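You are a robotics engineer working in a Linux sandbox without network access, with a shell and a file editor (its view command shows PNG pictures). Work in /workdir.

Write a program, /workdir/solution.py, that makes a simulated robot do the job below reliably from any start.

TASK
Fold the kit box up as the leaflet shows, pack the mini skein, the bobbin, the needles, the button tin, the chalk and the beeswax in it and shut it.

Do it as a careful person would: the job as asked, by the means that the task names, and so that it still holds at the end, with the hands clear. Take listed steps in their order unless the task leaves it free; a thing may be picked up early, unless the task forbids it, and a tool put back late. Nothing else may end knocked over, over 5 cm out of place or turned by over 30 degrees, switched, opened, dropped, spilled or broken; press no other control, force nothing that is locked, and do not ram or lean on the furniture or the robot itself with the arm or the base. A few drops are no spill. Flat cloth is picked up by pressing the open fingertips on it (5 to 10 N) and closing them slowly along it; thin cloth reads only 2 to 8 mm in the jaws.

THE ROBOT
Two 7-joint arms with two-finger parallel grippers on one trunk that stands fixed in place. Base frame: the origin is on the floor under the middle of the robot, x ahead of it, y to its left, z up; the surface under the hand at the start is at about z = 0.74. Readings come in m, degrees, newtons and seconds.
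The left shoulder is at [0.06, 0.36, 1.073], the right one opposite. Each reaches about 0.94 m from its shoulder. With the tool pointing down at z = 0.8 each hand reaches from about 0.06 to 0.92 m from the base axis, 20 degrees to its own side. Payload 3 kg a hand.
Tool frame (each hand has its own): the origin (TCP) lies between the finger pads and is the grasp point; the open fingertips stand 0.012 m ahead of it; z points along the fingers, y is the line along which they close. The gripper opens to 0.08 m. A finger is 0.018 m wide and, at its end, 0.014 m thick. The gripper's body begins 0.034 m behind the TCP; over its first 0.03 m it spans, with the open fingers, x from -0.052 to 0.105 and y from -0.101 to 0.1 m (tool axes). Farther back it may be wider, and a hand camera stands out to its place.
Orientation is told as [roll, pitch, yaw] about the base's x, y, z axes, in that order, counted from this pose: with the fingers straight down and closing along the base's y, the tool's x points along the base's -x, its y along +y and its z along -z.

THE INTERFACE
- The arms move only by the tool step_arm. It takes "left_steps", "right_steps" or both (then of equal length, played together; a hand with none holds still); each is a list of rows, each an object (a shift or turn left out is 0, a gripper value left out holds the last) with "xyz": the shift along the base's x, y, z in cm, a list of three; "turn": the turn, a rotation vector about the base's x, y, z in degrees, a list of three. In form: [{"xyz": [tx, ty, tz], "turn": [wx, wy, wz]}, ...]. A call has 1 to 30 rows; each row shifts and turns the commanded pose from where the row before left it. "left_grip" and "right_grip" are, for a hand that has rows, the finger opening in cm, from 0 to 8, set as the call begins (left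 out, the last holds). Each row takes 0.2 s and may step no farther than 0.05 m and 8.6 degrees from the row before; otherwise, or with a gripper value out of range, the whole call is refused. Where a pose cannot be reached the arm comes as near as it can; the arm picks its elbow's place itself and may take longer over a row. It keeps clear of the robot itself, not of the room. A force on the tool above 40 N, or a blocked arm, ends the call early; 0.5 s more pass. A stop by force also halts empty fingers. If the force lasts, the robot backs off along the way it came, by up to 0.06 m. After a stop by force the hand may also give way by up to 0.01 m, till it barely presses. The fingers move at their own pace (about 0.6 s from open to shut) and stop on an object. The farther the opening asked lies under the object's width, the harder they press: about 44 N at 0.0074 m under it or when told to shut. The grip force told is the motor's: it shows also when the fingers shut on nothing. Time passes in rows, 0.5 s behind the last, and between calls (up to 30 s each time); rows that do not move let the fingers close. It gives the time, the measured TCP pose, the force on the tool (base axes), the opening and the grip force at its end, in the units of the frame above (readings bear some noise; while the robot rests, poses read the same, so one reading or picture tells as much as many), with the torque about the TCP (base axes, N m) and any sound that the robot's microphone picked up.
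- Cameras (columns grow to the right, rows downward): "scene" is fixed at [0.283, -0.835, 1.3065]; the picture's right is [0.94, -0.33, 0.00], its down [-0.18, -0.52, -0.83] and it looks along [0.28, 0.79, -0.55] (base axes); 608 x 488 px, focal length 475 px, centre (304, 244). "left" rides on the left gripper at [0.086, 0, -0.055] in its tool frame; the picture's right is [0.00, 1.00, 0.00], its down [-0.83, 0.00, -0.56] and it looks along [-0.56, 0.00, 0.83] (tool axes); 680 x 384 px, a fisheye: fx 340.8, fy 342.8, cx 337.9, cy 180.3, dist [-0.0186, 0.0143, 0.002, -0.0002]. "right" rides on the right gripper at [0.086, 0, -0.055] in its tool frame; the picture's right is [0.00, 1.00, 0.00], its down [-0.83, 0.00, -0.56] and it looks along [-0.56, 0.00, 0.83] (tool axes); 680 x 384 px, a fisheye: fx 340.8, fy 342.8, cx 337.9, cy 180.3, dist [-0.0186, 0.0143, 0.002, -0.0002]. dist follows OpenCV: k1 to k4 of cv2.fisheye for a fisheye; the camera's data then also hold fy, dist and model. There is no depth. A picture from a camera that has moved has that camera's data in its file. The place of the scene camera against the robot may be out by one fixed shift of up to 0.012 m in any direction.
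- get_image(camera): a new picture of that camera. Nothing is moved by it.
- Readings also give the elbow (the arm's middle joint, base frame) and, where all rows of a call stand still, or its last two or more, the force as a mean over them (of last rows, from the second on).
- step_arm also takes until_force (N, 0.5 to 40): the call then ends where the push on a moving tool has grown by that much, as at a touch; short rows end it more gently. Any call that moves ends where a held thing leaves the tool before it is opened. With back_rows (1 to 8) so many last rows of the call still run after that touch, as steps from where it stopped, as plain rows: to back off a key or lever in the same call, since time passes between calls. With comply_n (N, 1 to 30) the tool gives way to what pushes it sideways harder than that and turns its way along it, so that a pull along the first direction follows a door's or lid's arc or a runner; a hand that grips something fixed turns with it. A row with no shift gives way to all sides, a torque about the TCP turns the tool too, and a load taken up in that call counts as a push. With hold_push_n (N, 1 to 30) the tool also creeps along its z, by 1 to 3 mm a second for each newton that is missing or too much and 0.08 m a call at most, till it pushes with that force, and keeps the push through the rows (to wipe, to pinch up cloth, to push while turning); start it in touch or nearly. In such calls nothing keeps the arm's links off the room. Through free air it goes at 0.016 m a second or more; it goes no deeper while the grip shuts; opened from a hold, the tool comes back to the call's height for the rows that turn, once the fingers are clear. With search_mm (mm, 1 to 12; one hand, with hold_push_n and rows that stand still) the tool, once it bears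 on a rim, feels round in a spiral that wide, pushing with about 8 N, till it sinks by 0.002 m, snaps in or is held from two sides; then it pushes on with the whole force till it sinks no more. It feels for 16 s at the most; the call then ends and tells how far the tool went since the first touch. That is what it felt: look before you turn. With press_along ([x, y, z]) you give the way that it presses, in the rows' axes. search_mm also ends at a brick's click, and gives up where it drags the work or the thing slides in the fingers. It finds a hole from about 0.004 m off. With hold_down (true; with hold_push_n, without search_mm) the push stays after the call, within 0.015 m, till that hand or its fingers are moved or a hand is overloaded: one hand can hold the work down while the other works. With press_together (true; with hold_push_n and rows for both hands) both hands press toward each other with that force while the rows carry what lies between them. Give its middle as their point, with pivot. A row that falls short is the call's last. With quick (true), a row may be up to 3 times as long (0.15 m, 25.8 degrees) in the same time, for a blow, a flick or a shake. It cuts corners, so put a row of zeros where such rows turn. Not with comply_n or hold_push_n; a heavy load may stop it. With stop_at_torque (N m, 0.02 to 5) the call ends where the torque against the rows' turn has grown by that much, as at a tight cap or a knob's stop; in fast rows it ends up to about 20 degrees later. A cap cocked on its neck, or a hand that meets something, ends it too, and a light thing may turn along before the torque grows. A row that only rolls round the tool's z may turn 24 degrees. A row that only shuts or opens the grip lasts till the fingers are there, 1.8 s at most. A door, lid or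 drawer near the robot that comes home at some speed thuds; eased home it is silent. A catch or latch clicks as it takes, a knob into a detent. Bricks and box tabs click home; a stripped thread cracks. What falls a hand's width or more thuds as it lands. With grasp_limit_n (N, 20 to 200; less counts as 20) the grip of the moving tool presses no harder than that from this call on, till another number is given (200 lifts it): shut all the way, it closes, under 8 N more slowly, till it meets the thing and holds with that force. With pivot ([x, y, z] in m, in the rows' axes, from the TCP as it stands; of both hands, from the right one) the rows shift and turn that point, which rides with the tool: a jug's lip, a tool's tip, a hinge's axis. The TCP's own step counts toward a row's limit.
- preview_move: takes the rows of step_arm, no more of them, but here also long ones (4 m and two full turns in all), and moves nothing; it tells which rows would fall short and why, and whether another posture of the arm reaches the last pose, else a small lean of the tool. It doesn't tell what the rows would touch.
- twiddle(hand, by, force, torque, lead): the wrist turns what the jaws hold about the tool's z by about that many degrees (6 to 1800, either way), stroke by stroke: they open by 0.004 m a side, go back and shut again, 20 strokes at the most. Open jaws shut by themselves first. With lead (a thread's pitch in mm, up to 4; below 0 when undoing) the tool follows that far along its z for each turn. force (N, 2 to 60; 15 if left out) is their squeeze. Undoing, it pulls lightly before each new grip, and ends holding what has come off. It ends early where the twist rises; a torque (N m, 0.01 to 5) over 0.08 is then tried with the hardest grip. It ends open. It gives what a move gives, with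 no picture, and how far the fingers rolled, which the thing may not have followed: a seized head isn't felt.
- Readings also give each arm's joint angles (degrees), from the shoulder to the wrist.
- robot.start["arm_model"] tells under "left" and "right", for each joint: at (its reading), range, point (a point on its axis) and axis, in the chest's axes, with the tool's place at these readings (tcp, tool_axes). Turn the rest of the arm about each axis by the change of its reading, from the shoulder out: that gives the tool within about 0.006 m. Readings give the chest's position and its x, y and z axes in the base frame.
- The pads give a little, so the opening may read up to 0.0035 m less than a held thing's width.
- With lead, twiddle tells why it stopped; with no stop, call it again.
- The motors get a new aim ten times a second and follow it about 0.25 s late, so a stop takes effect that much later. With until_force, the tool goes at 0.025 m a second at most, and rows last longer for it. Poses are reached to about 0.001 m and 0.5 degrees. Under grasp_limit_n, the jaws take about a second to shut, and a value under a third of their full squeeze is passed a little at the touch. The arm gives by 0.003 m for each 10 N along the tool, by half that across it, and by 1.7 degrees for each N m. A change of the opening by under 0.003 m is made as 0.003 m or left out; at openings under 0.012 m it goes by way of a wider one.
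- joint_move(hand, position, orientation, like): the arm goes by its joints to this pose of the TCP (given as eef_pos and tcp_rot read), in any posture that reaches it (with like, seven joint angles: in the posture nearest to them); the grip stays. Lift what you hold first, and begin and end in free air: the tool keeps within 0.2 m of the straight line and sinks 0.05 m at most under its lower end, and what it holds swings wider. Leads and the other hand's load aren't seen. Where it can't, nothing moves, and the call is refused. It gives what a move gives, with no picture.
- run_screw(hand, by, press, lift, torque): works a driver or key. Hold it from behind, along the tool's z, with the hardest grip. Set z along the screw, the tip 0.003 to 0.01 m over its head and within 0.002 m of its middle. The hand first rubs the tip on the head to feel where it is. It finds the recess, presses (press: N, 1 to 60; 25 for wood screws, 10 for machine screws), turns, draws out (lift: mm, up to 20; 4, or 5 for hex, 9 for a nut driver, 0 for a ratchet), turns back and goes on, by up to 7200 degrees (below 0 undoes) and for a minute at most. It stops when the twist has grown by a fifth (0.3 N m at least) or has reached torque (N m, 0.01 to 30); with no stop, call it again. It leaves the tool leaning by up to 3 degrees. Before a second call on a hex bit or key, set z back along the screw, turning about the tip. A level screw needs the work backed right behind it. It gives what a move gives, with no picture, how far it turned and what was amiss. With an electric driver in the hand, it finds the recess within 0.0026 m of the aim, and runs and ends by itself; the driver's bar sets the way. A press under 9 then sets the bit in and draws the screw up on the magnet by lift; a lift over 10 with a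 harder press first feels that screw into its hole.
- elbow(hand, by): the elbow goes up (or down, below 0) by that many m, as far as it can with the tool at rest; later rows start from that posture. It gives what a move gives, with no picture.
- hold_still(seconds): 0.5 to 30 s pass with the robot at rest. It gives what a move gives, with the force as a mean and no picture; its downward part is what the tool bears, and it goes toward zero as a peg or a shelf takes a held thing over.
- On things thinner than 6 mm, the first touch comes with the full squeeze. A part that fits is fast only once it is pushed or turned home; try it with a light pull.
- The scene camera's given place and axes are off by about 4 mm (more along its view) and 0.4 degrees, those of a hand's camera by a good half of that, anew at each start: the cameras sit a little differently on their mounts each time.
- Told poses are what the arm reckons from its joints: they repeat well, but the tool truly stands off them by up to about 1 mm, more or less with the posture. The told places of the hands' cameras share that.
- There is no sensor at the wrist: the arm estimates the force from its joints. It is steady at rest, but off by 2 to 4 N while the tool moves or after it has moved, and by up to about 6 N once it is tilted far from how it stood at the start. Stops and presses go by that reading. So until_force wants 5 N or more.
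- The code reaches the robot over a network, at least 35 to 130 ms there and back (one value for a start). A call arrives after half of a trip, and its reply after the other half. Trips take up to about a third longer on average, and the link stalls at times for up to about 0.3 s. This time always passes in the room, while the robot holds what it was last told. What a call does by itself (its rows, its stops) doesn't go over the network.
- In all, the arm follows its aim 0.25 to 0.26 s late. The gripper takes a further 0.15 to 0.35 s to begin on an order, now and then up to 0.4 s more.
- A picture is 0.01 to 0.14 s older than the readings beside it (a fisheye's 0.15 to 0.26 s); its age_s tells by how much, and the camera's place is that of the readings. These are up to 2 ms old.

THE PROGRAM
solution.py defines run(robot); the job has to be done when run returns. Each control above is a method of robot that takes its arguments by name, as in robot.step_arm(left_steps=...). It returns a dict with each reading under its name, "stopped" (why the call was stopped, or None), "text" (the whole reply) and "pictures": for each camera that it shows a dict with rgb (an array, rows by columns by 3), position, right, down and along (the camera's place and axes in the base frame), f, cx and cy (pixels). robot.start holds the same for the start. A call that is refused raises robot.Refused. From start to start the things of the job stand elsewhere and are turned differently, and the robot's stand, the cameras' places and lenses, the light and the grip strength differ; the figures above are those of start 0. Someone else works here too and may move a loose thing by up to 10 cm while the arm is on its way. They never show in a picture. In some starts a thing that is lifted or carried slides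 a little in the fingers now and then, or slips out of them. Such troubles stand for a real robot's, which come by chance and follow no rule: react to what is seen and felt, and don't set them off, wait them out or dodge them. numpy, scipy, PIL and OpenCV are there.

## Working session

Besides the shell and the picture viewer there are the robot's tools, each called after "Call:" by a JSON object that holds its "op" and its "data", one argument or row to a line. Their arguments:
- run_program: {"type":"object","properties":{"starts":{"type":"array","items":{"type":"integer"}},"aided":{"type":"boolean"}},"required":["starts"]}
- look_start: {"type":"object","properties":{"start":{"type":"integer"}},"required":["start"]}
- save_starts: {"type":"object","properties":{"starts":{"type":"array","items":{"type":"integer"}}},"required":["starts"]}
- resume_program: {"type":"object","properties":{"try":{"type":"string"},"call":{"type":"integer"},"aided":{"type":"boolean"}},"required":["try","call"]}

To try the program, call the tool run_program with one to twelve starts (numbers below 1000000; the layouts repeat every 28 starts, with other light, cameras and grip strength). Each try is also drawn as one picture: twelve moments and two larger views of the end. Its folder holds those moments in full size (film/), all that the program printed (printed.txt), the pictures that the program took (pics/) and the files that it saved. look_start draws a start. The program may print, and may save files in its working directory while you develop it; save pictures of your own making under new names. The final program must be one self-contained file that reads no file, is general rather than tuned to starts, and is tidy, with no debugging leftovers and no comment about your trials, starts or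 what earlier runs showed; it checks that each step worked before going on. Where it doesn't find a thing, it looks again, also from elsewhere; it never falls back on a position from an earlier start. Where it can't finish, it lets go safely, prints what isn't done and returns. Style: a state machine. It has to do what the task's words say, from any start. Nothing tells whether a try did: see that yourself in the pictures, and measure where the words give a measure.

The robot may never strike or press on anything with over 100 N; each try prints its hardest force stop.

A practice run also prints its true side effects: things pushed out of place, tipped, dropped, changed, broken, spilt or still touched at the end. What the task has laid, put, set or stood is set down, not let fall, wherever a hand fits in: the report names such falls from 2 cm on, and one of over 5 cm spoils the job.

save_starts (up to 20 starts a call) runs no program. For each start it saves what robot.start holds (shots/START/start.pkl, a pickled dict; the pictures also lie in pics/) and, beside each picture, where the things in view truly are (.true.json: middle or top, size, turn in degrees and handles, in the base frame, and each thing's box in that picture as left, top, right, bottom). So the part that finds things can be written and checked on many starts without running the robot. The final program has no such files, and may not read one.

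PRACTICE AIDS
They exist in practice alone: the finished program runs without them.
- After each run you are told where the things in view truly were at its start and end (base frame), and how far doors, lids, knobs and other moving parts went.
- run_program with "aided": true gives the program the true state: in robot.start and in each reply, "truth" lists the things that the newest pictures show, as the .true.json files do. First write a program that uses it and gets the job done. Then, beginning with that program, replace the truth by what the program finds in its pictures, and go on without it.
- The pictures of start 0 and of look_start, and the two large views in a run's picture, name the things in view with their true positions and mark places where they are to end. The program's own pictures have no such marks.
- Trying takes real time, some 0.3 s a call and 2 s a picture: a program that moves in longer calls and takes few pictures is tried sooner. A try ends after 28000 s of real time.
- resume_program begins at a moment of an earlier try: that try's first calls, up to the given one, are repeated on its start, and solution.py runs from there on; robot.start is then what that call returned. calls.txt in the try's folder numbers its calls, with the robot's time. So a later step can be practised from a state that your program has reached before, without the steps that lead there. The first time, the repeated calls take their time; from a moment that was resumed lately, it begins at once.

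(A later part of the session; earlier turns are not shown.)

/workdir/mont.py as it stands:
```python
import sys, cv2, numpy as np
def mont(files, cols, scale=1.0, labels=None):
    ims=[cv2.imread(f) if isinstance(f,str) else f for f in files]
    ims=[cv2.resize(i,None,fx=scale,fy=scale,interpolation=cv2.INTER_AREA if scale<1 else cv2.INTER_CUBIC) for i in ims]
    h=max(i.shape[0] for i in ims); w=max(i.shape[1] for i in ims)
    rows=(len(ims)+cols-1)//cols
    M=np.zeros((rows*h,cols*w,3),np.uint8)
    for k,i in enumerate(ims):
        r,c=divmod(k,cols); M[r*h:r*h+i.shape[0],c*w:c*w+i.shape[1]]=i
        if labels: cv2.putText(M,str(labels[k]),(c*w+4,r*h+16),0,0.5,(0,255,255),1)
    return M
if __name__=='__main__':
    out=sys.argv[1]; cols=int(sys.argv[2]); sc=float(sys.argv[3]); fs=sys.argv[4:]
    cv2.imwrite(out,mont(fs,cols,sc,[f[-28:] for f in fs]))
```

View /workdir/v/a.png

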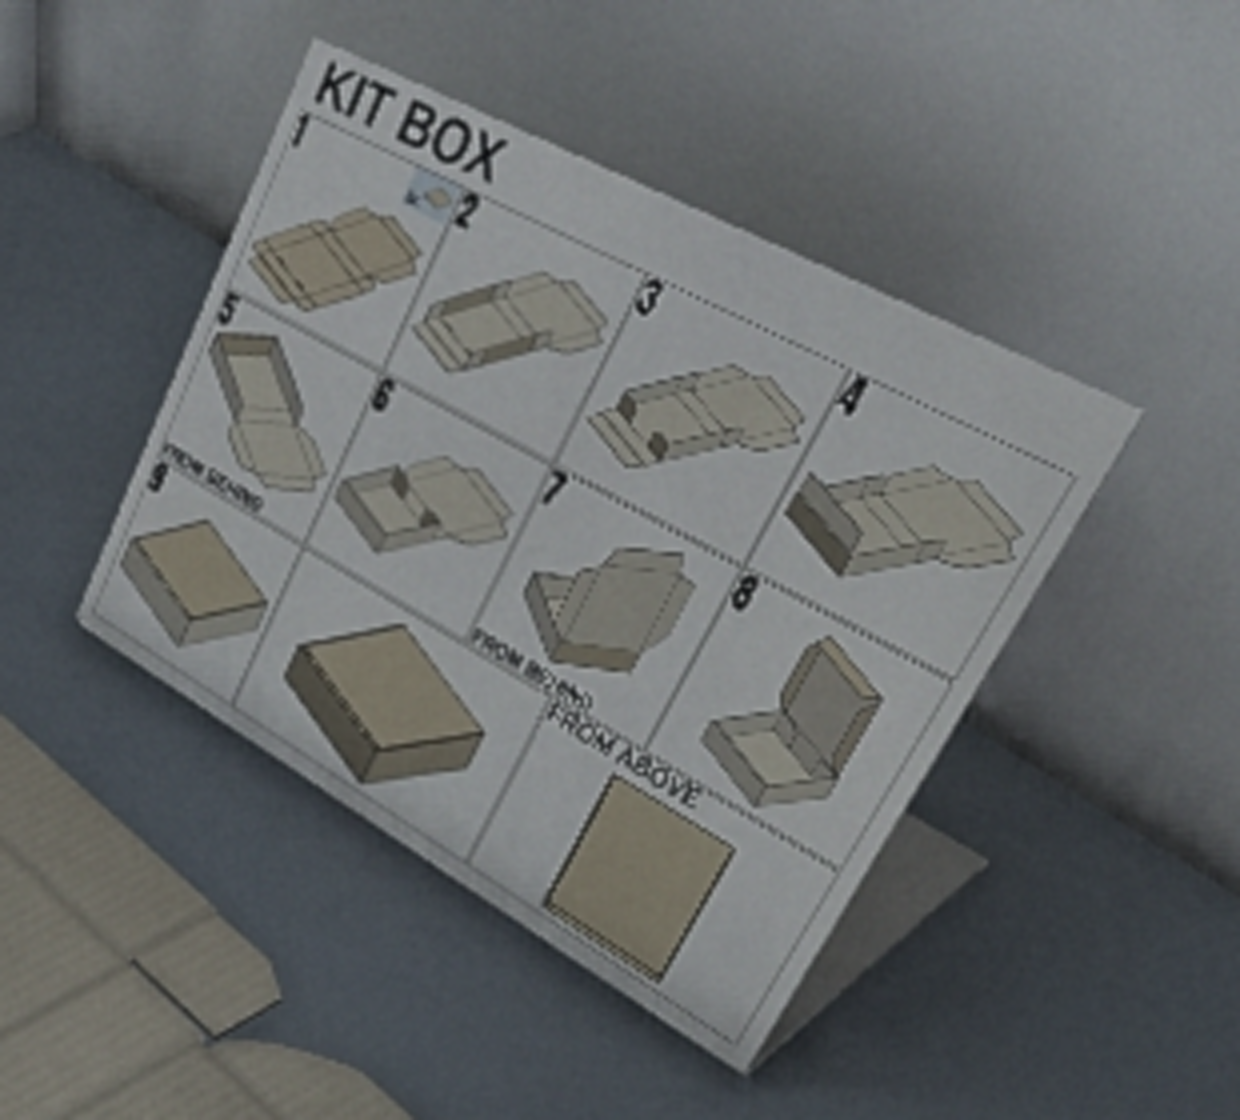

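View /workdir/v/m3.png

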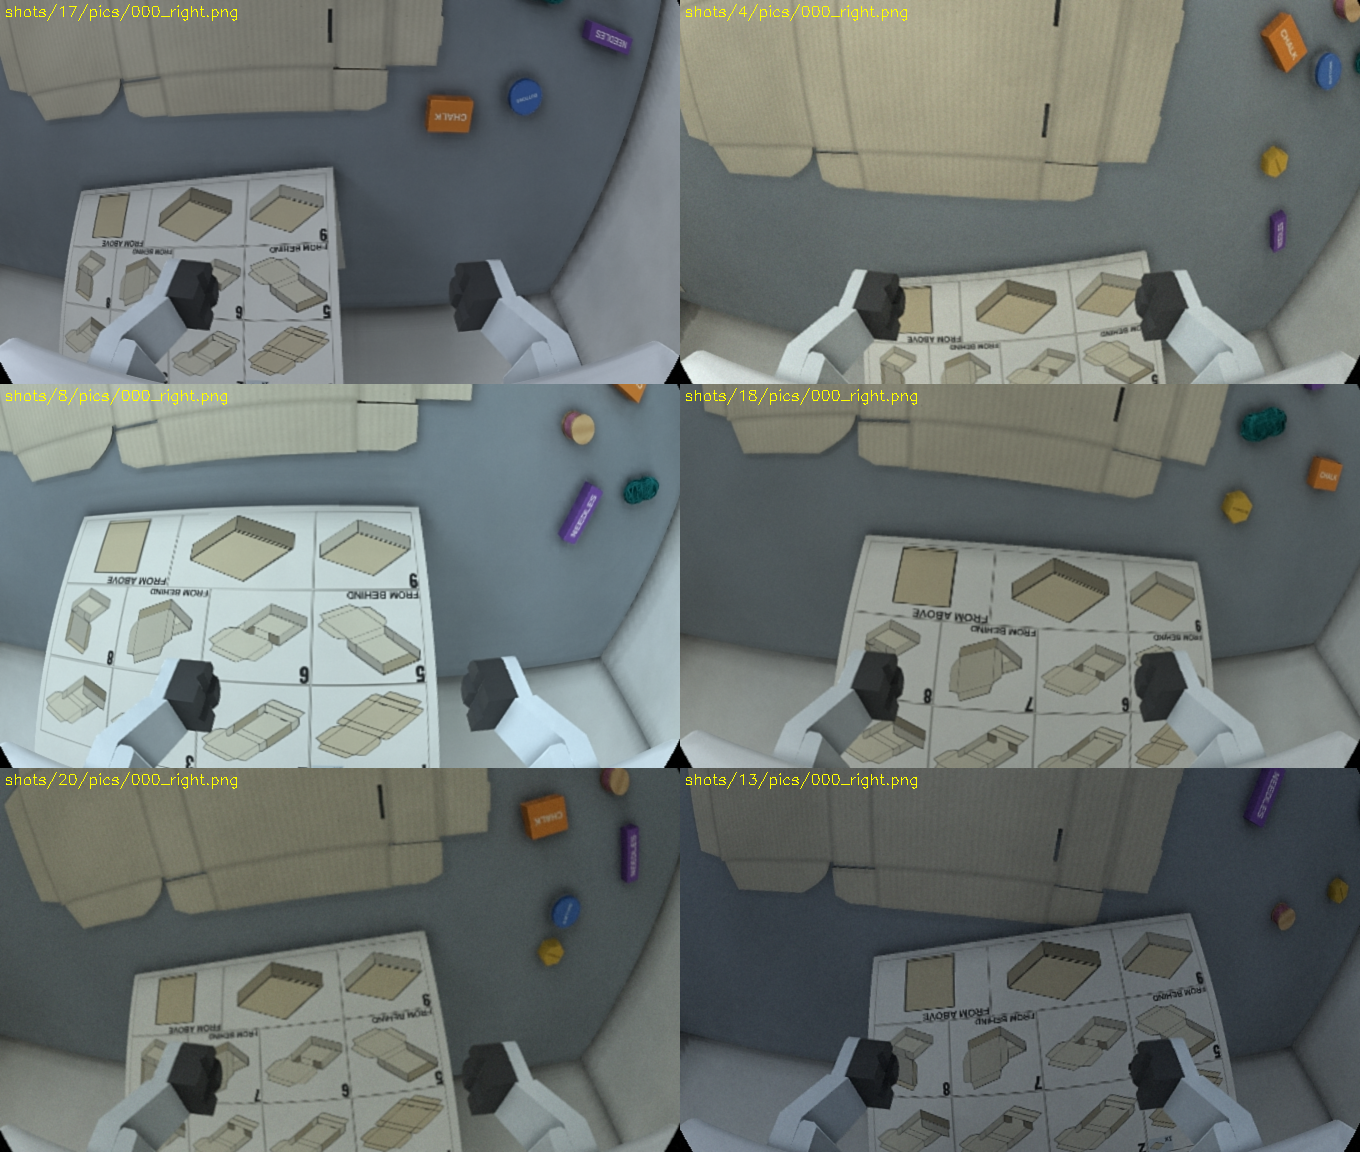

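```bash
cd /workdir; cat > solution.py <<'E'
import numpy as np, json
from scipy.spatial.transform import Rotation as Rot
R0=np.diag([-1.,1,-1])
def Rof(rpy): return Rot.from_euler('xyz',rpy,degrees=True).as_matrix()@R0
class B:
    def __init__(s,robot): s.r=robot; s.last=robot.start
    def pose(s,h): return np.array(s.last[h+'_eef_pos']), Rof(s.last[h+'_tcp_rot'])
    def go(s,h,p,R,**kw):
        p0,Ra=s.pose(h); d=np.array(p)-p0; w=Rot.from_matrix(R@Ra.T).as_rotvec(degrees=True)
        n=int(max(np.linalg.norm(d)/0.04,np.linalg.norm(w)/8,0))+1
        rows=[dict(xyz=list(d*100/n),turn=list(w/n)) for _ in range(n)]
        s.last=s.r.step_arm(**{h+'_steps':rows},**kw)
        print(s.last['text']); print(list(s.last['pictures']))
    def pic(s,c):
        r=s.r.get_image(camera=c)
        print([ (k) for k in r])
        for t in r.get('truth',[]) if isinstance(r.get('truth'),list) else r['truth']['things']: print('   ',t)
def run(robot):
    b=B(robot)
    print(robot.start['truth'])
    print([m for m in dir(robot) if not m.startswith('_')])
    b.go('right',[0.5,-0.15,1.0],Rof([0,-20,0])); b.pic('right')
    b.go('right',[0.62,-0.15,0.98],Rof([0,-25,0])); b.pic('right')
    b.go('right',[0.62,-0.0,0.98],Rof([0,-25,0])); b.pic('right')
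    b.go('right',[0.5,-0.15,1.05],Rof([0,34,0])); b.pic('right')
    b.go('right',[0.33,-0.15,1.05],Rof([0,34,0])); b.pic('right')
    b.go('right',[0.33,-0.33,0.92],Rof([0,34,0])); b.pic('right')
    b.go('right',[0.33,0.05,0.92],Rof([0,34,0])); b.pic('right')
    b.pic('scene')
E
```

```text
(no output)
```

Call:
{"op": "run_program", "data": {
  "starts": [17],
  "aided": true
}}

```text
start 17: the program ran to its end; ended at 14 s after 15 calls; force stops 0; side effects: none; picture: runs/003_start17/film.png
truly, at the start (base frame, m): kit box middle [0.39, -0.028, 0.741], turned 180.0 degrees; mini skein middle [0.378, 0.307, 0.75], turned -179.0 degrees; kit box inside top [0.39, -0.029, 0.743], turned 180.0 degrees; bobbin middle [0.335, 0.394, 0.75], turned 33.0 degrees; needles middle [0.418, 0.424, 0.748], turned 176.0 degrees; button tin middle [0.512, 0.305, 0.749], turned -69.0 degrees; chalk middle [0.543, 0.21, 0.748], turned -179.0 degrees; beeswax middle [0.298, 0.285, 0.748], turned 73.0 degrees; kit box left front ear middle [0.519, 0.104, 0.741], turned to -0.0 degrees (shut 90.0, open 0.0); kit box front wall middle [0.391, 0.106, 0.741], turned to -0.0 degrees (shut 90.0, open 0.0); kit box wall top middle [0.391, 0.136, 0.741], turned to -0.0 degrees (shut 90.0, open 0.0); kit box left side middle [0.518, -0.028, 0.741], turned to 0.0 degrees (shut 90.0, open 0.0); kit box inner wall middle [0.391, 0.165, 0.741], turned to 0.0 degrees (shut 90.0, open 0.0); kit box right front ear middle [0.263, 0.106, 0.741], turned to -0.0 degrees (shut 90.0, open 0.0); kit box right side middle [0.262, -0.027, 0.741], turned to 0.0 degrees (shut 90.0, open 0.0); kit box left back ear middle [0.518, -0.161, 0.741], turned to 0.0 degrees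 (shut 90.0, open 0.0)
truly, at the end (base frame, m): kit box middle [0.39, -0.028, 0.741], turned 180.0 degrees; mini skein middle [0.378, 0.307, 0.75], turned -179.0 degrees; kit box inside top [0.39, -0.029, 0.743], turned 180.0 degrees; bobbin middle [0.335, 0.394, 0.75], turned 33.0 degrees; needles middle [0.418, 0.424, 0.748], turned 176.0 degrees; button tin middle [0.512, 0.305, 0.749], turned -69.0 degrees; chalk middle [0.543, 0.21, 0.748], turned -179.0 degrees; beeswax middle [0.298, 0.285, 0.748], turned 73.0 degrees; kit box front wall middle [0.391, 0.106, 0.741], turned to -0.0 degrees (shut 90.0, open 0.0); kit box right front ear middle [0.263, 0.106, 0.741], turned to -0.0 degrees (shut 90.0, open 0.0); kit box right side middle [0.262, -0.027, 0.741], turned to 0.0 degrees (shut 90.0, open 0.0); kit box wall top middle [0.391, 0.136, 0.741], turned to -0.0 degrees (shut 90.0, open 0.0); kit box inner wall middle [0.391, 0.165, 0.741], turned to 0.0 degrees (shut 90.0, open 0.0); kit box left front ear middle [0.519, 0.104, 0.741], turned to -0.0 degrees (shut 90.0, open 0.0); kit box left side middle [0.518, -0.028, 0.741], turned to 0.0 degrees (shut 90.0, open 0.0); kit box back wall middle [0.39, -0.161, 0.741], turned to -0.0 degrees (shut 90.0, open 0.0)
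truly, parts that move: kit box left front ear turns from 90 (shut) to 0 (open) degrees: -0 at the start, -0 to -0 on the way, -0 at the end; kit box front wall turns from 90 (shut) to 0 (open) degrees: -0 at the start, -0 to -0 on the way, -0 at the end; kit box wall top turns from 90 (shut) to 0 (open) degrees: -0 at the start, -0 to -0 on the way, -0 at the end; kit box left side turns from 90 (shut) to 0 (open) degrees: 0 at the start, 0 to 0 on the way, 0 at the end; kit box inner wall turns from 90 (shut) to 0 (open) degrees: 0 at the start, 0 to 0 on the way, 0 at the end; kit box right front ear turns from 90 (shut) to 0 (open) degrees: -0 at the start, -0 to -0 on the way, -0 at the end; kit box right side turns from 90 (shut) to 0 (open) degrees: 0 at the start, 0 to 0 on the way, 0 at the end; kit box left back ear turns from 90 (shut) to 0 (open) degrees: 0 at the start, 0 to 0 on the way, 0 at the end
 skein', 'centre': [0.378, 0.307, 0.75], 'size': [0.035, 0.065, 0.02], 'yaw': -179.0, 'tilt': 0, 'foot_top_z': [0.74, 0.76]}
    {'name': 'kit box inside', 'top': [0.39, -0.029, 0.743], 'size': [0.176, 0.176], 'yaw': 180.0}
    {'name': 'bobbin', 'centre': [0.335, 0.394, 0.75], 'size': [0.034, 0.034, 0.021], 'yaw': 33.0, 'tilt': 0, 'foot_top_z': [0.74, 0.761]}
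    {'name': 'needles', 'centre': [0.418, 0.424, 0.748], 'size': [0.024, 0.08, 0.016], 'yaw': 176.0, 'tilt': 0, 'foot_top_z': [0.74, 0.756]}
    {'name': 'button tin', 'centre': [0.512, 0.305, 0.749], 'size': [0.046, 0.046, 0.018], 'yaw': -69.0, 'tilt': 0, 'foot_top_z': [0.74, 0.758]}
    {'name': 'chalk', 'centre': [0.543, 0.21, 0.748], 'size': [0.04, 0.052, 0.017], 'yaw': -179.0, 'tilt': 0, 'foot_top_z': [0.74, 0.757]}
    {'name': 'beeswax', 'centre': [0.298, 0.285, 0.748], 'size': [0.04, 0.035, 0.017], 'yaw': 73.0, 'tilt': 0, 'foot_top_z': [0.74, 0.757]}
    {'name': 'kit box front wall', 'centre': [0.391, 0.106, 0.741], 'moves': 'turns', 'axis': [1.0, 0.0, 0.0], 'pivot': [0.391, 0.079, 0.741], 'now': -0.0, 'shut_open': [90.0, 0.0]}
    {'name': 'kit box right front ear', 'centre': [0.263, 0.106, 0.741], 'handles': [[0.267, 0.128, 0.741]], 'moves': 'turns', 'axis': [1.0, 0.0, 0.0], 'pivot': [0.262, 0.076, 0.741], 'now': -0.0, 'shut_open': [90.0, 0.0]}
    {'name': 'kit box right side', 'centre': [0.262, -0.027, 0.741], 'moves': 'turns', 'axis': [0.0, 1.0, 0.0], 'pivot': [0.289, -0.027, 0.741], 'now': 0.0, 'shut_open': [90.0, 0.0]}
    {'name': 'kit box wall top', 'centre': [0.391, 0.136, 0.741], 'moves': 'turns', 'axis': [1.0, 0.0, 0.0], 'pivot': [0.391, 0.132, 0.741], 'now': -0.0, 'shut_open': [90.0, 0.0]}
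    {'name': 'kit box inner wall', 'centre': [0.391, 0.165, 0.741], 'handles': [[0.391, 0.183, 0.741]], 'moves': 'turns', 'axis': [1.0, 0.0, 0.0], 'pivot': [0.391, 0.139, 0.741], 'now': 0.0, 'shut_open': [90.0, 0.0]}
    {'name': 'kit box left front ear', 'centre': [0.519, 0.104, 0.741], 'handles': [[0.508, 0.127, 0.741]], 'moves': 'turns', 'axis': [1.0, 0.0, 0.0], 'pivot': [0.519, 0.075, 0.741], 'now': -0.0, 'shut_open': [90.0, 0.0]}
    {'name': 'kit box left side', 'centre': [0.518, -0.028, 0.741], 'moves': 'turns', 'axis': [0.0, -1.0, 0.0], 'pivot': [0.492, -0.028, 0.741], 'now': 0.0, 'shut_open': [90.0, 0.0]}
    {'name': 'kit box back wall', 'centre': [0.39, -0.161, 0.741], 'moves': 'turns', 'axis': [-1.0, 0.0, 0.0], 'pivot': [0.39, -0.134, 0.741], 'now': -0.0, 'shut_open': [90.0, 0.0]}
```

```bash
cd /workdir; ls runs/003_start17 runs/003_start17/pics; cat runs/003_start17/calls.txt | cut -c1-200; grep -v "^    {" runs/003_start17/printed.txt | cut -c1-400 | sed -n 2,32p; grep "^    {" runs/003_start17/printed.txt | sort -u | grep -E "lid|flap|tuck|leaflet|back"
```

```text
runs/003_start17:
calls.txt
film
film.png
pics
printed.txt
solution.py

runs/003_start17/pics:
000_left.json
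000_left.png
000_right.json
000_right.png
000_scene.json
000_scene.png
002_right.json
002_right.png
004_right.json
004_right.png
006_right.json
006_right.png
009_right.json
009_right.png
011_right.json
011_right.png
013_right.json
013_right.png
016_right.json
016_right.png
017_scene.json
017_scene.png
1 1.8 s step_arm
2 1.8 s get_image
3 3.2 s step_arm
4 3.3 s get_image
5 4.7 s step_arm
6 4.7 s get_image
7 7.0 s step_arm
8 7.1 s get_image
9 8.8 s step_arm
10 8.9 s get_image
11 10.8 s step_arm
12 10.9 s get_image
13 13.4 s step_arm
14 13.5 s get_image
15 13.6 s get_image
['Refused', 'start']
t: 1.8
left_eef_pos: [0.2997, 0.4379, 1.0817]
left_tcp_rot: [-0.1, 0.0, 0.1]
left_ft_force: [-0.2, 0.9, -2.1]
left_wrist_torque: [-0.31, -0.06, -0.09]
left_gripper_width: 0.08
left_gripper_force: 0.1
left_joint angles: [4.7, -62.2, -18.9, 163.1, -17.0, 78.2, -0.7]
left_elbow: [-0.1803, 0.407, 1.2899]
right_eef_pos: [0.4989, -0.1497, 1.0001]
right_tcp_rot: [0.3, -20.1, 0.1]
right_ft_force: [-0.8, -0.8, 1.9]
right_wrist_torque: [0.09, 0.2, -0.07]
right_gripper_width: 0.08
right_gripper_force: 0.1
right_joint angles: [29.1, -10.9, -3.2, 148.3, -20.9, 25.7, 43.2]
right_elbow: [0.0811, -0.3538, 1.399]
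right joints allow a turn about the tool's z of: [80.0, -260.0]
chest position: [-0.0001, 0.0, 1.0731]
chest axes: [[1.0, -0.0001, 0.0], [0.0001, 1.0, -0.0002], [0.0, 0.0002, 1.0]]
[]
['stopped', 'text', 'taken', 'truth', 'pictures']
t: 3.2
left_eef_pos: [0.2995, 0.4378, 1.0819]
left_tcp_rot: [0.0, -0.1, 0.1]
left_ft_force: [-0.8, 0.5, -2.2]
left_wrist_torque: [-0.2, 0.1, -0.06]
left_gripper_width: 0.08
left_gripper_force: 0.2
left_joint angles: [4.7, -62.2, -18.9, 163.1, -17.0, 78.2, -0.7]
    {'name': 'kit box back wall', 'centre': [0.39, -0.161, 0.741], 'moves': 'turns', 'axis': [-1.0, 0.0, 0.0], 'pivot': [0.39, -0.134, 0.741], 'now': -0.0, 'shut_open': [90.0, 0.0]}
    {'name': 'kit box leaflet', 'centre': [0.736, -0.126, 0.873], 'size': [0.42, 0.193, 0.265], 'yaw': -84.0, 'tilt': 0, 'foot_top_z': [0.74, 1.005]}
    {'name': 'kit box left back ear', 'centre': [0.518, -0.161, 0.741], 'handles': [[0.507, -0.183, 0.741]], 'moves': 'turns', 'axis': [-1.0, 0.0, 0.0], 'pivot': [0.518, -0.131, 0.741], 'now': 0.0, 'shut_open': [90.0, 0.0]}
    {'name': 'kit box left lid wing', 'centre': [0.507, -0.293, 0.741], 'handles': [[0.523, -0.305, 0.741]], 'moves': 'turns', 'axis': [0.0, -1.0, 0.0], 'pivot': [0.486, -0.289, 0.741], 'now': 0.0, 'shut_open': [90.0, 0.0]}
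    {'name': 'kit box lid flap', 'centre': [0.388, -0.412, 0.741], 'handles': [[0.388, -0.427, 0.741]], 'moves': 'turns', 'axis': [-1.0, 0.0, 0.0], 'pivot': [0.388, -0.39, 0.741], 'now': 0.0, 'shut_open': [90.0, 0.0]}
    {'name': 'kit box lid', 'centre': [0.389, -0.289, 0.741], 'moves': 'turns', 'axis': [-1.0, 0.0, 0.0], 'pivot': [0.389, -0.187, 0.741], 'now': 0.0, 'shut_open': [90.0, 0.0]}
    {'name': 'kit box right back ear', 'centre': [0.262, -0.16, 0.741], 'handles': [[0.266, -0.182, 0.741]], 'moves': 'turns', 'axis': [-1.0, 0.0, 0.0], 'pivot': [0.261, -0.13, 0.741], 'now': 0.0, 'shut_open': [90.0, 0.0]}
    {'name': 'kit box right lid wing', 'centre': [0.271, -0.292, 0.741], 'handles': [[0.255, -0.304, 0.741]], 'moves': 'turns', 'axis': [0.0, 1.0, 0.0], 'pivot': [0.292, -0.288, 0.741], 'now': 0.0, 'shut_open': [90.0, 0.0]}
```

```bash
cd /workdir; python3 - <<'E'
import cv2
from mont import mont
p='runs/003_start17/pics/'
cv2.imwrite('v/a.png',mont([cv2.rotate(cv2.imread(p+f'{k:03d}_right.png'),cv2.ROTATE_180) for k in (4,6)],1,2))
cv2.imwrite('v/b.png',mont([cv2.rotate(cv2.imread(p+f'{k:03d}_right.png'),cv2.ROTATE_180) for k in (9,11,13,16)],2,1.4))
E
```

```text
(no output)
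```

View /workdir/v/a.png

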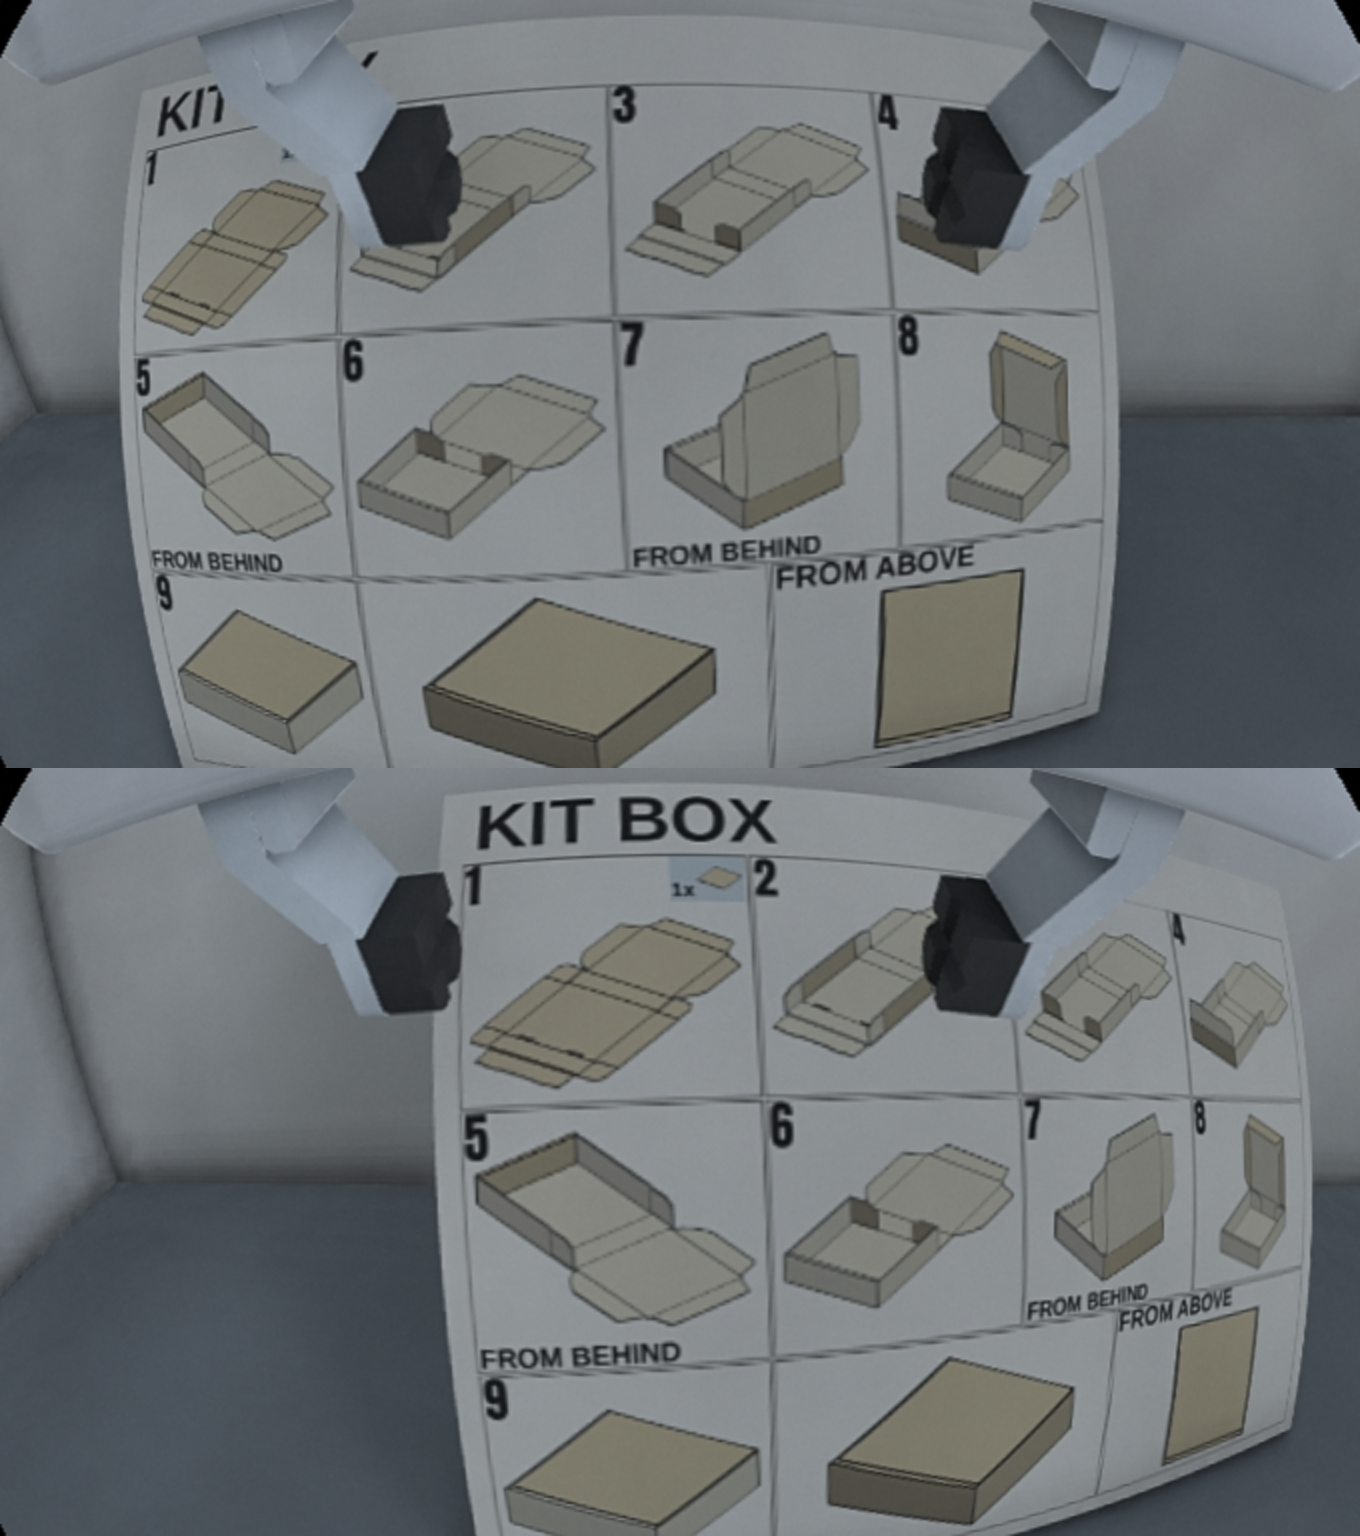

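View /workdir/v/b.png

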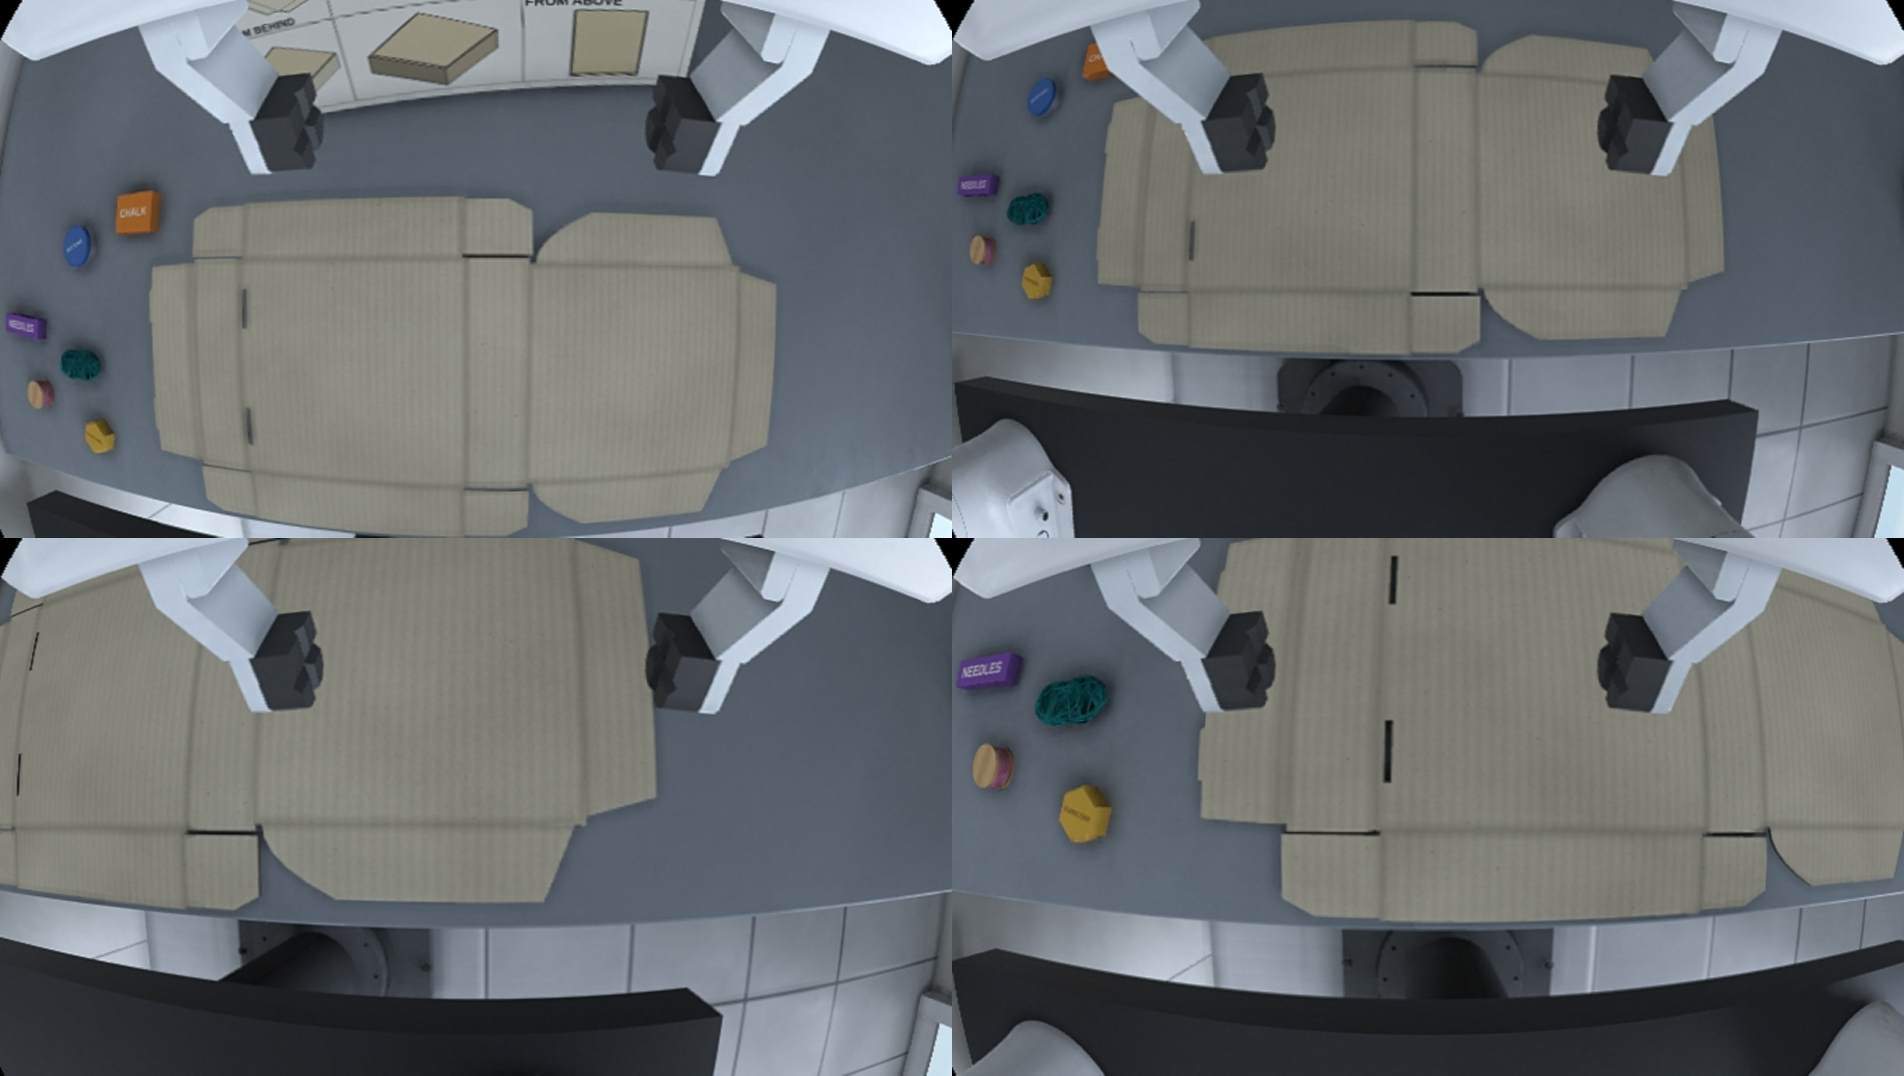

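```bash
cd /workdir; cat > geo.py <<'E'
import numpy as np, cv2, json
def load(path):
    c=json.load(open(path.replace('.png','.json'))); c['rgb']=cv2.imread(path)[:,:,::-1].copy(); return c
def project(c,P):
    P=np.asarray(P,float)-np.array(c['position'])
    x=P@np.array(c['right']); y=P@np.array(c['down']); z=P@np.array(c['along'])
    if c.get('model')=='fisheye':
        r=np.hypot(x,y)+1e-12; t=np.arctan2(r,z); k=c['dist']; t2=t*t
        d=t*(1+t2*(k[0]+t2*(k[1]+t2*(k[2]+t2*k[3]))))
        return np.stack([c['cx']+c['f']*d*x/r, c['cy']+c['fy']*d*y/r],-1)
    return np.stack([c['cx']+c['f']*x/z, c['cy']+c['f']*y/z],-1)
def ortho(c,x0,x1,y0,y1,z,res):
    # rows: x decreasing downward ; cols: y decreasing rightward
    X,Y=np.meshgrid(np.arange(x1,x0,-res),np.arange(y1,y0,-res),indexing='ij')
    uv=project(c,np.stack([X,Y,np.full_like(X,z)],-1)).astype(np.float32)
    return cv2.remap(c['rgb'],uv[...,0],uv[...,1],cv2.INTER_CUBIC)
E
python3 - <<'E'
from geo import *
p='runs/003_start17/pics/'
out=[]
for k in (9,):
    c=load(p+f'{k:03d}_right.png')
    x0,x1,y0,y1=0.21,0.57,-0.46,0.22;res=0.0004
    o=ortho(c,x0,x1,y0,y1,0.743,res)[:,:,::-1].copy()
    o=np.clip((o.astype(float)-70)*2.2,0,255).astype(np.uint8)
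    for x in np.arange(0.22,0.57,0.02):
        r=int((x1-x)/res); cv2.line(o,(0,r),(12,r),(0,255,255),1); cv2.putText(o,f'{x:.2f}',(14,r+4),0,0.4,(0,255,255),1)
    for y in np.arange(-0.46,0.22,0.02):
        r=int((y1-y)/res); cv2.line(o,(r,0),(r,12),(0,255,255),1); cv2.putText(o,f'{y:.2f}',(r-18,24),0,0.4,(0,255,255),1)
    out.append(o)
cv2.imwrite('v/a.png',np.vstack(out))
E
```

```text
(no output)
```

View /workdir/v/a.png

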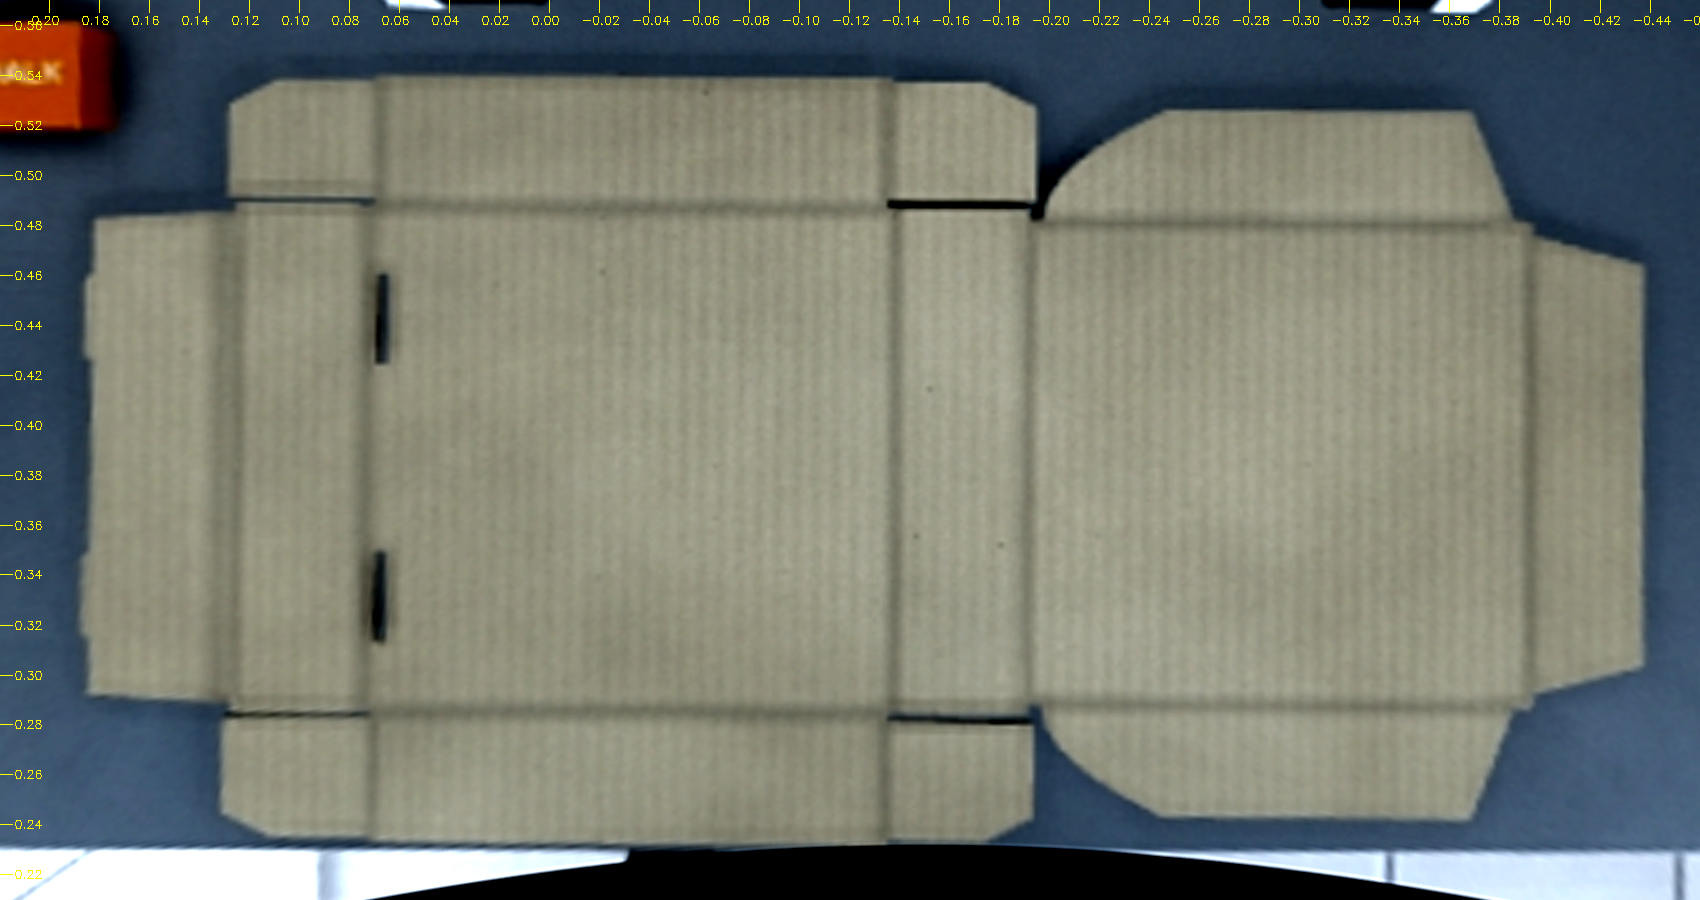

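```bash
cd /workdir; pip list 2>/dev/null | head -40
cat > lib.py <<'E'
import numpy as np, json, time
from scipy.spatial.transform import Rotation as Rot
np.set_printoptions(precision=4,suppress=True,linewidth=200)
R0=np.diag([-1.,1,-1])
def Rof(rpy): return Rot.from_euler('xyz',rpy,degrees=True).as_matrix()@R0
def rx(a): return Rot.from_euler('x',a,degrees=True).as_matrix()
def ry(a): return Rot.from_euler('y',a,degrees=True).as_matrix()
def rz(a): return Rot.from_euler('z',a,degrees=True).as_matrix()
def rv(R): return Rot.from_matrix(R).as_rotvec(degrees=True)
TIP=0.012
class B:
    """poses are (tip point, R) in the box frame (z from table top)"""
    def __init__(s,robot):
        s.r=robot; s.last=robot.start; s.T={}; s.n=0; s.upd(robot.start)
        s.cmd={h:s.meas(h) for h in('left','right')}
        s.o=np.array([0,0,0.74]); s.Q=np.eye(3)
    def upd(s,r):
        s.seen=[]
        for t in r.get('truth',[]) or []:
            s.T[t['name']]=t; s.seen.append(t['name'])
    def frame(s,c=None,psi=None):
        if c is None: b=s.T['kit box']; c=b['centre']; psi=b['yaw']-180
        s.o=np.array([c[0],c[1],0.74]); s.Q=rz(psi)
    def meas(s,h): return np.array(s.last[h+'_eef_pos']), Rof(s.last[h+'_tcp_rot'])
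    def tip(s,h):
        p,R=s.meas(h); return s.Q.T@(p+R[:,2]*TIP-s.o)
    def ctip(s,h):
        p,R=s.cmd[h]; return s.Q.T@(p+R[:,2]*TIP-s.o), s.Q.T@R
    def world(s,p,R):
        R=s.Q@R; return s.o+s.Q@np.array(p,float)-R[:,2]*TIP, R
    def F(s,h): return s.Q.T@np.array(s.last[h+'_ft_force'])
    def move(s,left=None,right=None,step=0.04,ang=8,tag='',sync=False,**kw):
        W={h:[s.world(*w) for w in ws] for h,ws in(('left',left),('right',right)) if ws}
        if sync:
            for h in W: s.cmd[h]=s.meas(h)
        N=max(len(w) for w in W.values())
        for h in W: W[h]+= [W[h][-1]]*(N-len(W[h]))
        rows={h:[] for h in W}; cur={h:s.cmd[h] for h in W}
        for k in range(N):
            d={h:(W[h][k][0]-cur[h][0], rv(W[h][k][1]@cur[h][1].T)) for h in W}
            n=int(max(max(np.linalg.norm(a)/step,np.linalg.norm(w)/ang) for a,w in d.values())-1e-6)+1
            for h in W:
                rows[h]+=[dict(xyz=[float(x) for x in d[h][0]*100/n],turn=[float(x) for x in d[h][1]/n])]*n; cur[h]=W[h][k]
        M=len(next(iter(rows.values())))
        for i in range(0,M,30):
            s.last=s.r.step_arm(**{h+'_steps':rows[h][i:i+30] for h in W},**kw); s.n+=1; s.upd(s.last)
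            if s.last['stopped']: break
        for h in W: s.cmd[h]=s.meas(h) if (s.last['stopped'] or 'hold_push_n' in kw) else cur[h]
        s.log(tag,W)
        return s.last['stopped']
    def log(s,tag,hs=('left','right')):
        m=f"#{s.n} {tag}"
        for h in hs:
            e=s.tip(h)-s.ctip(h)[0]
            m+=f" | {h[0].upper()} {np.round(s.tip(h)*1000,1)} e{np.round(e*1000,1)} F{np.round(s.F(h),1)} w{s.last[h+'_gripper_width']*1000:.1f}"
        if s.last['stopped']: m+=' STOP '+str(s.last['stopped'])[:150]
        for l in s.last['text'].split('\n'):
            if not l.startswith(('t:','left_','right_','chest')) and 'joints allow' not in l and l.strip(): m+=' ['+l[:160]+']'
        print(m)
    def ang(s):
        b=s.T['kit box']; c=s.Q.T@(np.array(b['centre'])-s.o)
        ab={'left side':'LS','right side':'RS','left front ear':'LFE','right front ear':'RFE','left back ear':'LBE','right back ear':'RBE','front wall':'FW','wall top':'WT','inner wall':'IW','back wall':'BW','lid':'LID','left lid wing':'LW','right lid wing':'RW','lid flap':'FL'}
        print('     box',np.round(c*1000),b['yaw'],b['tilt'],' '.join(f"{v}={s.T['kit box '+k]['now']:.0f}" for k,v in ab.items() if 'kit box '+k in s.seen))
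    def pic(s,c):
        r=s.r.get_image(camera=c); s.n+=1; s.upd(r); s.ang(); return r['pictures'][c]
    def wait(s,t):
        s.last=s.r.hold_still(seconds=t); s.n+=1; s.upd(s.last); s.log('wait')
E
cat > mk.sh <<'E'
#!/bin/bash
cat lib.py "$@" > solution.py
E
chmod +x mk.sh; cat > e.py <<'E'
def run(robot):
    b=B(robot); b.frame()
    RL=rx(-25)@rz(90)@R0
    RR=R0
    b.move(left=[([0.0,0.1,0.15],RL)],right=[([-0.175,-0.06,0.15],RR)],left_grip=0,right_grip=0,tag='above')
    b.move(left=[([0.0,0.07,0.02],RL)],right=[([-0.175,-0.06,0.02],RR)],tag='low')
    b.pic('scene')
    b.move(left=[([0.0,0.07,-0.01],RL)],until_force=6,step=0.003,tag='touch')
    b.move(left=[b.ctip('left')]*4,hold_push_n=15,hold_down=True,press_along=[0,0,-1],tag='hold')
    print(b.last['text'])
    b.move(right=[([-0.175,-0.06,-0.01],RR)],until_force=5,step=0.003,tag='touch')
    b.wait(0.5)
    b.pic('right')
E
./mk.sh e.py
```

```text
(no output)
```

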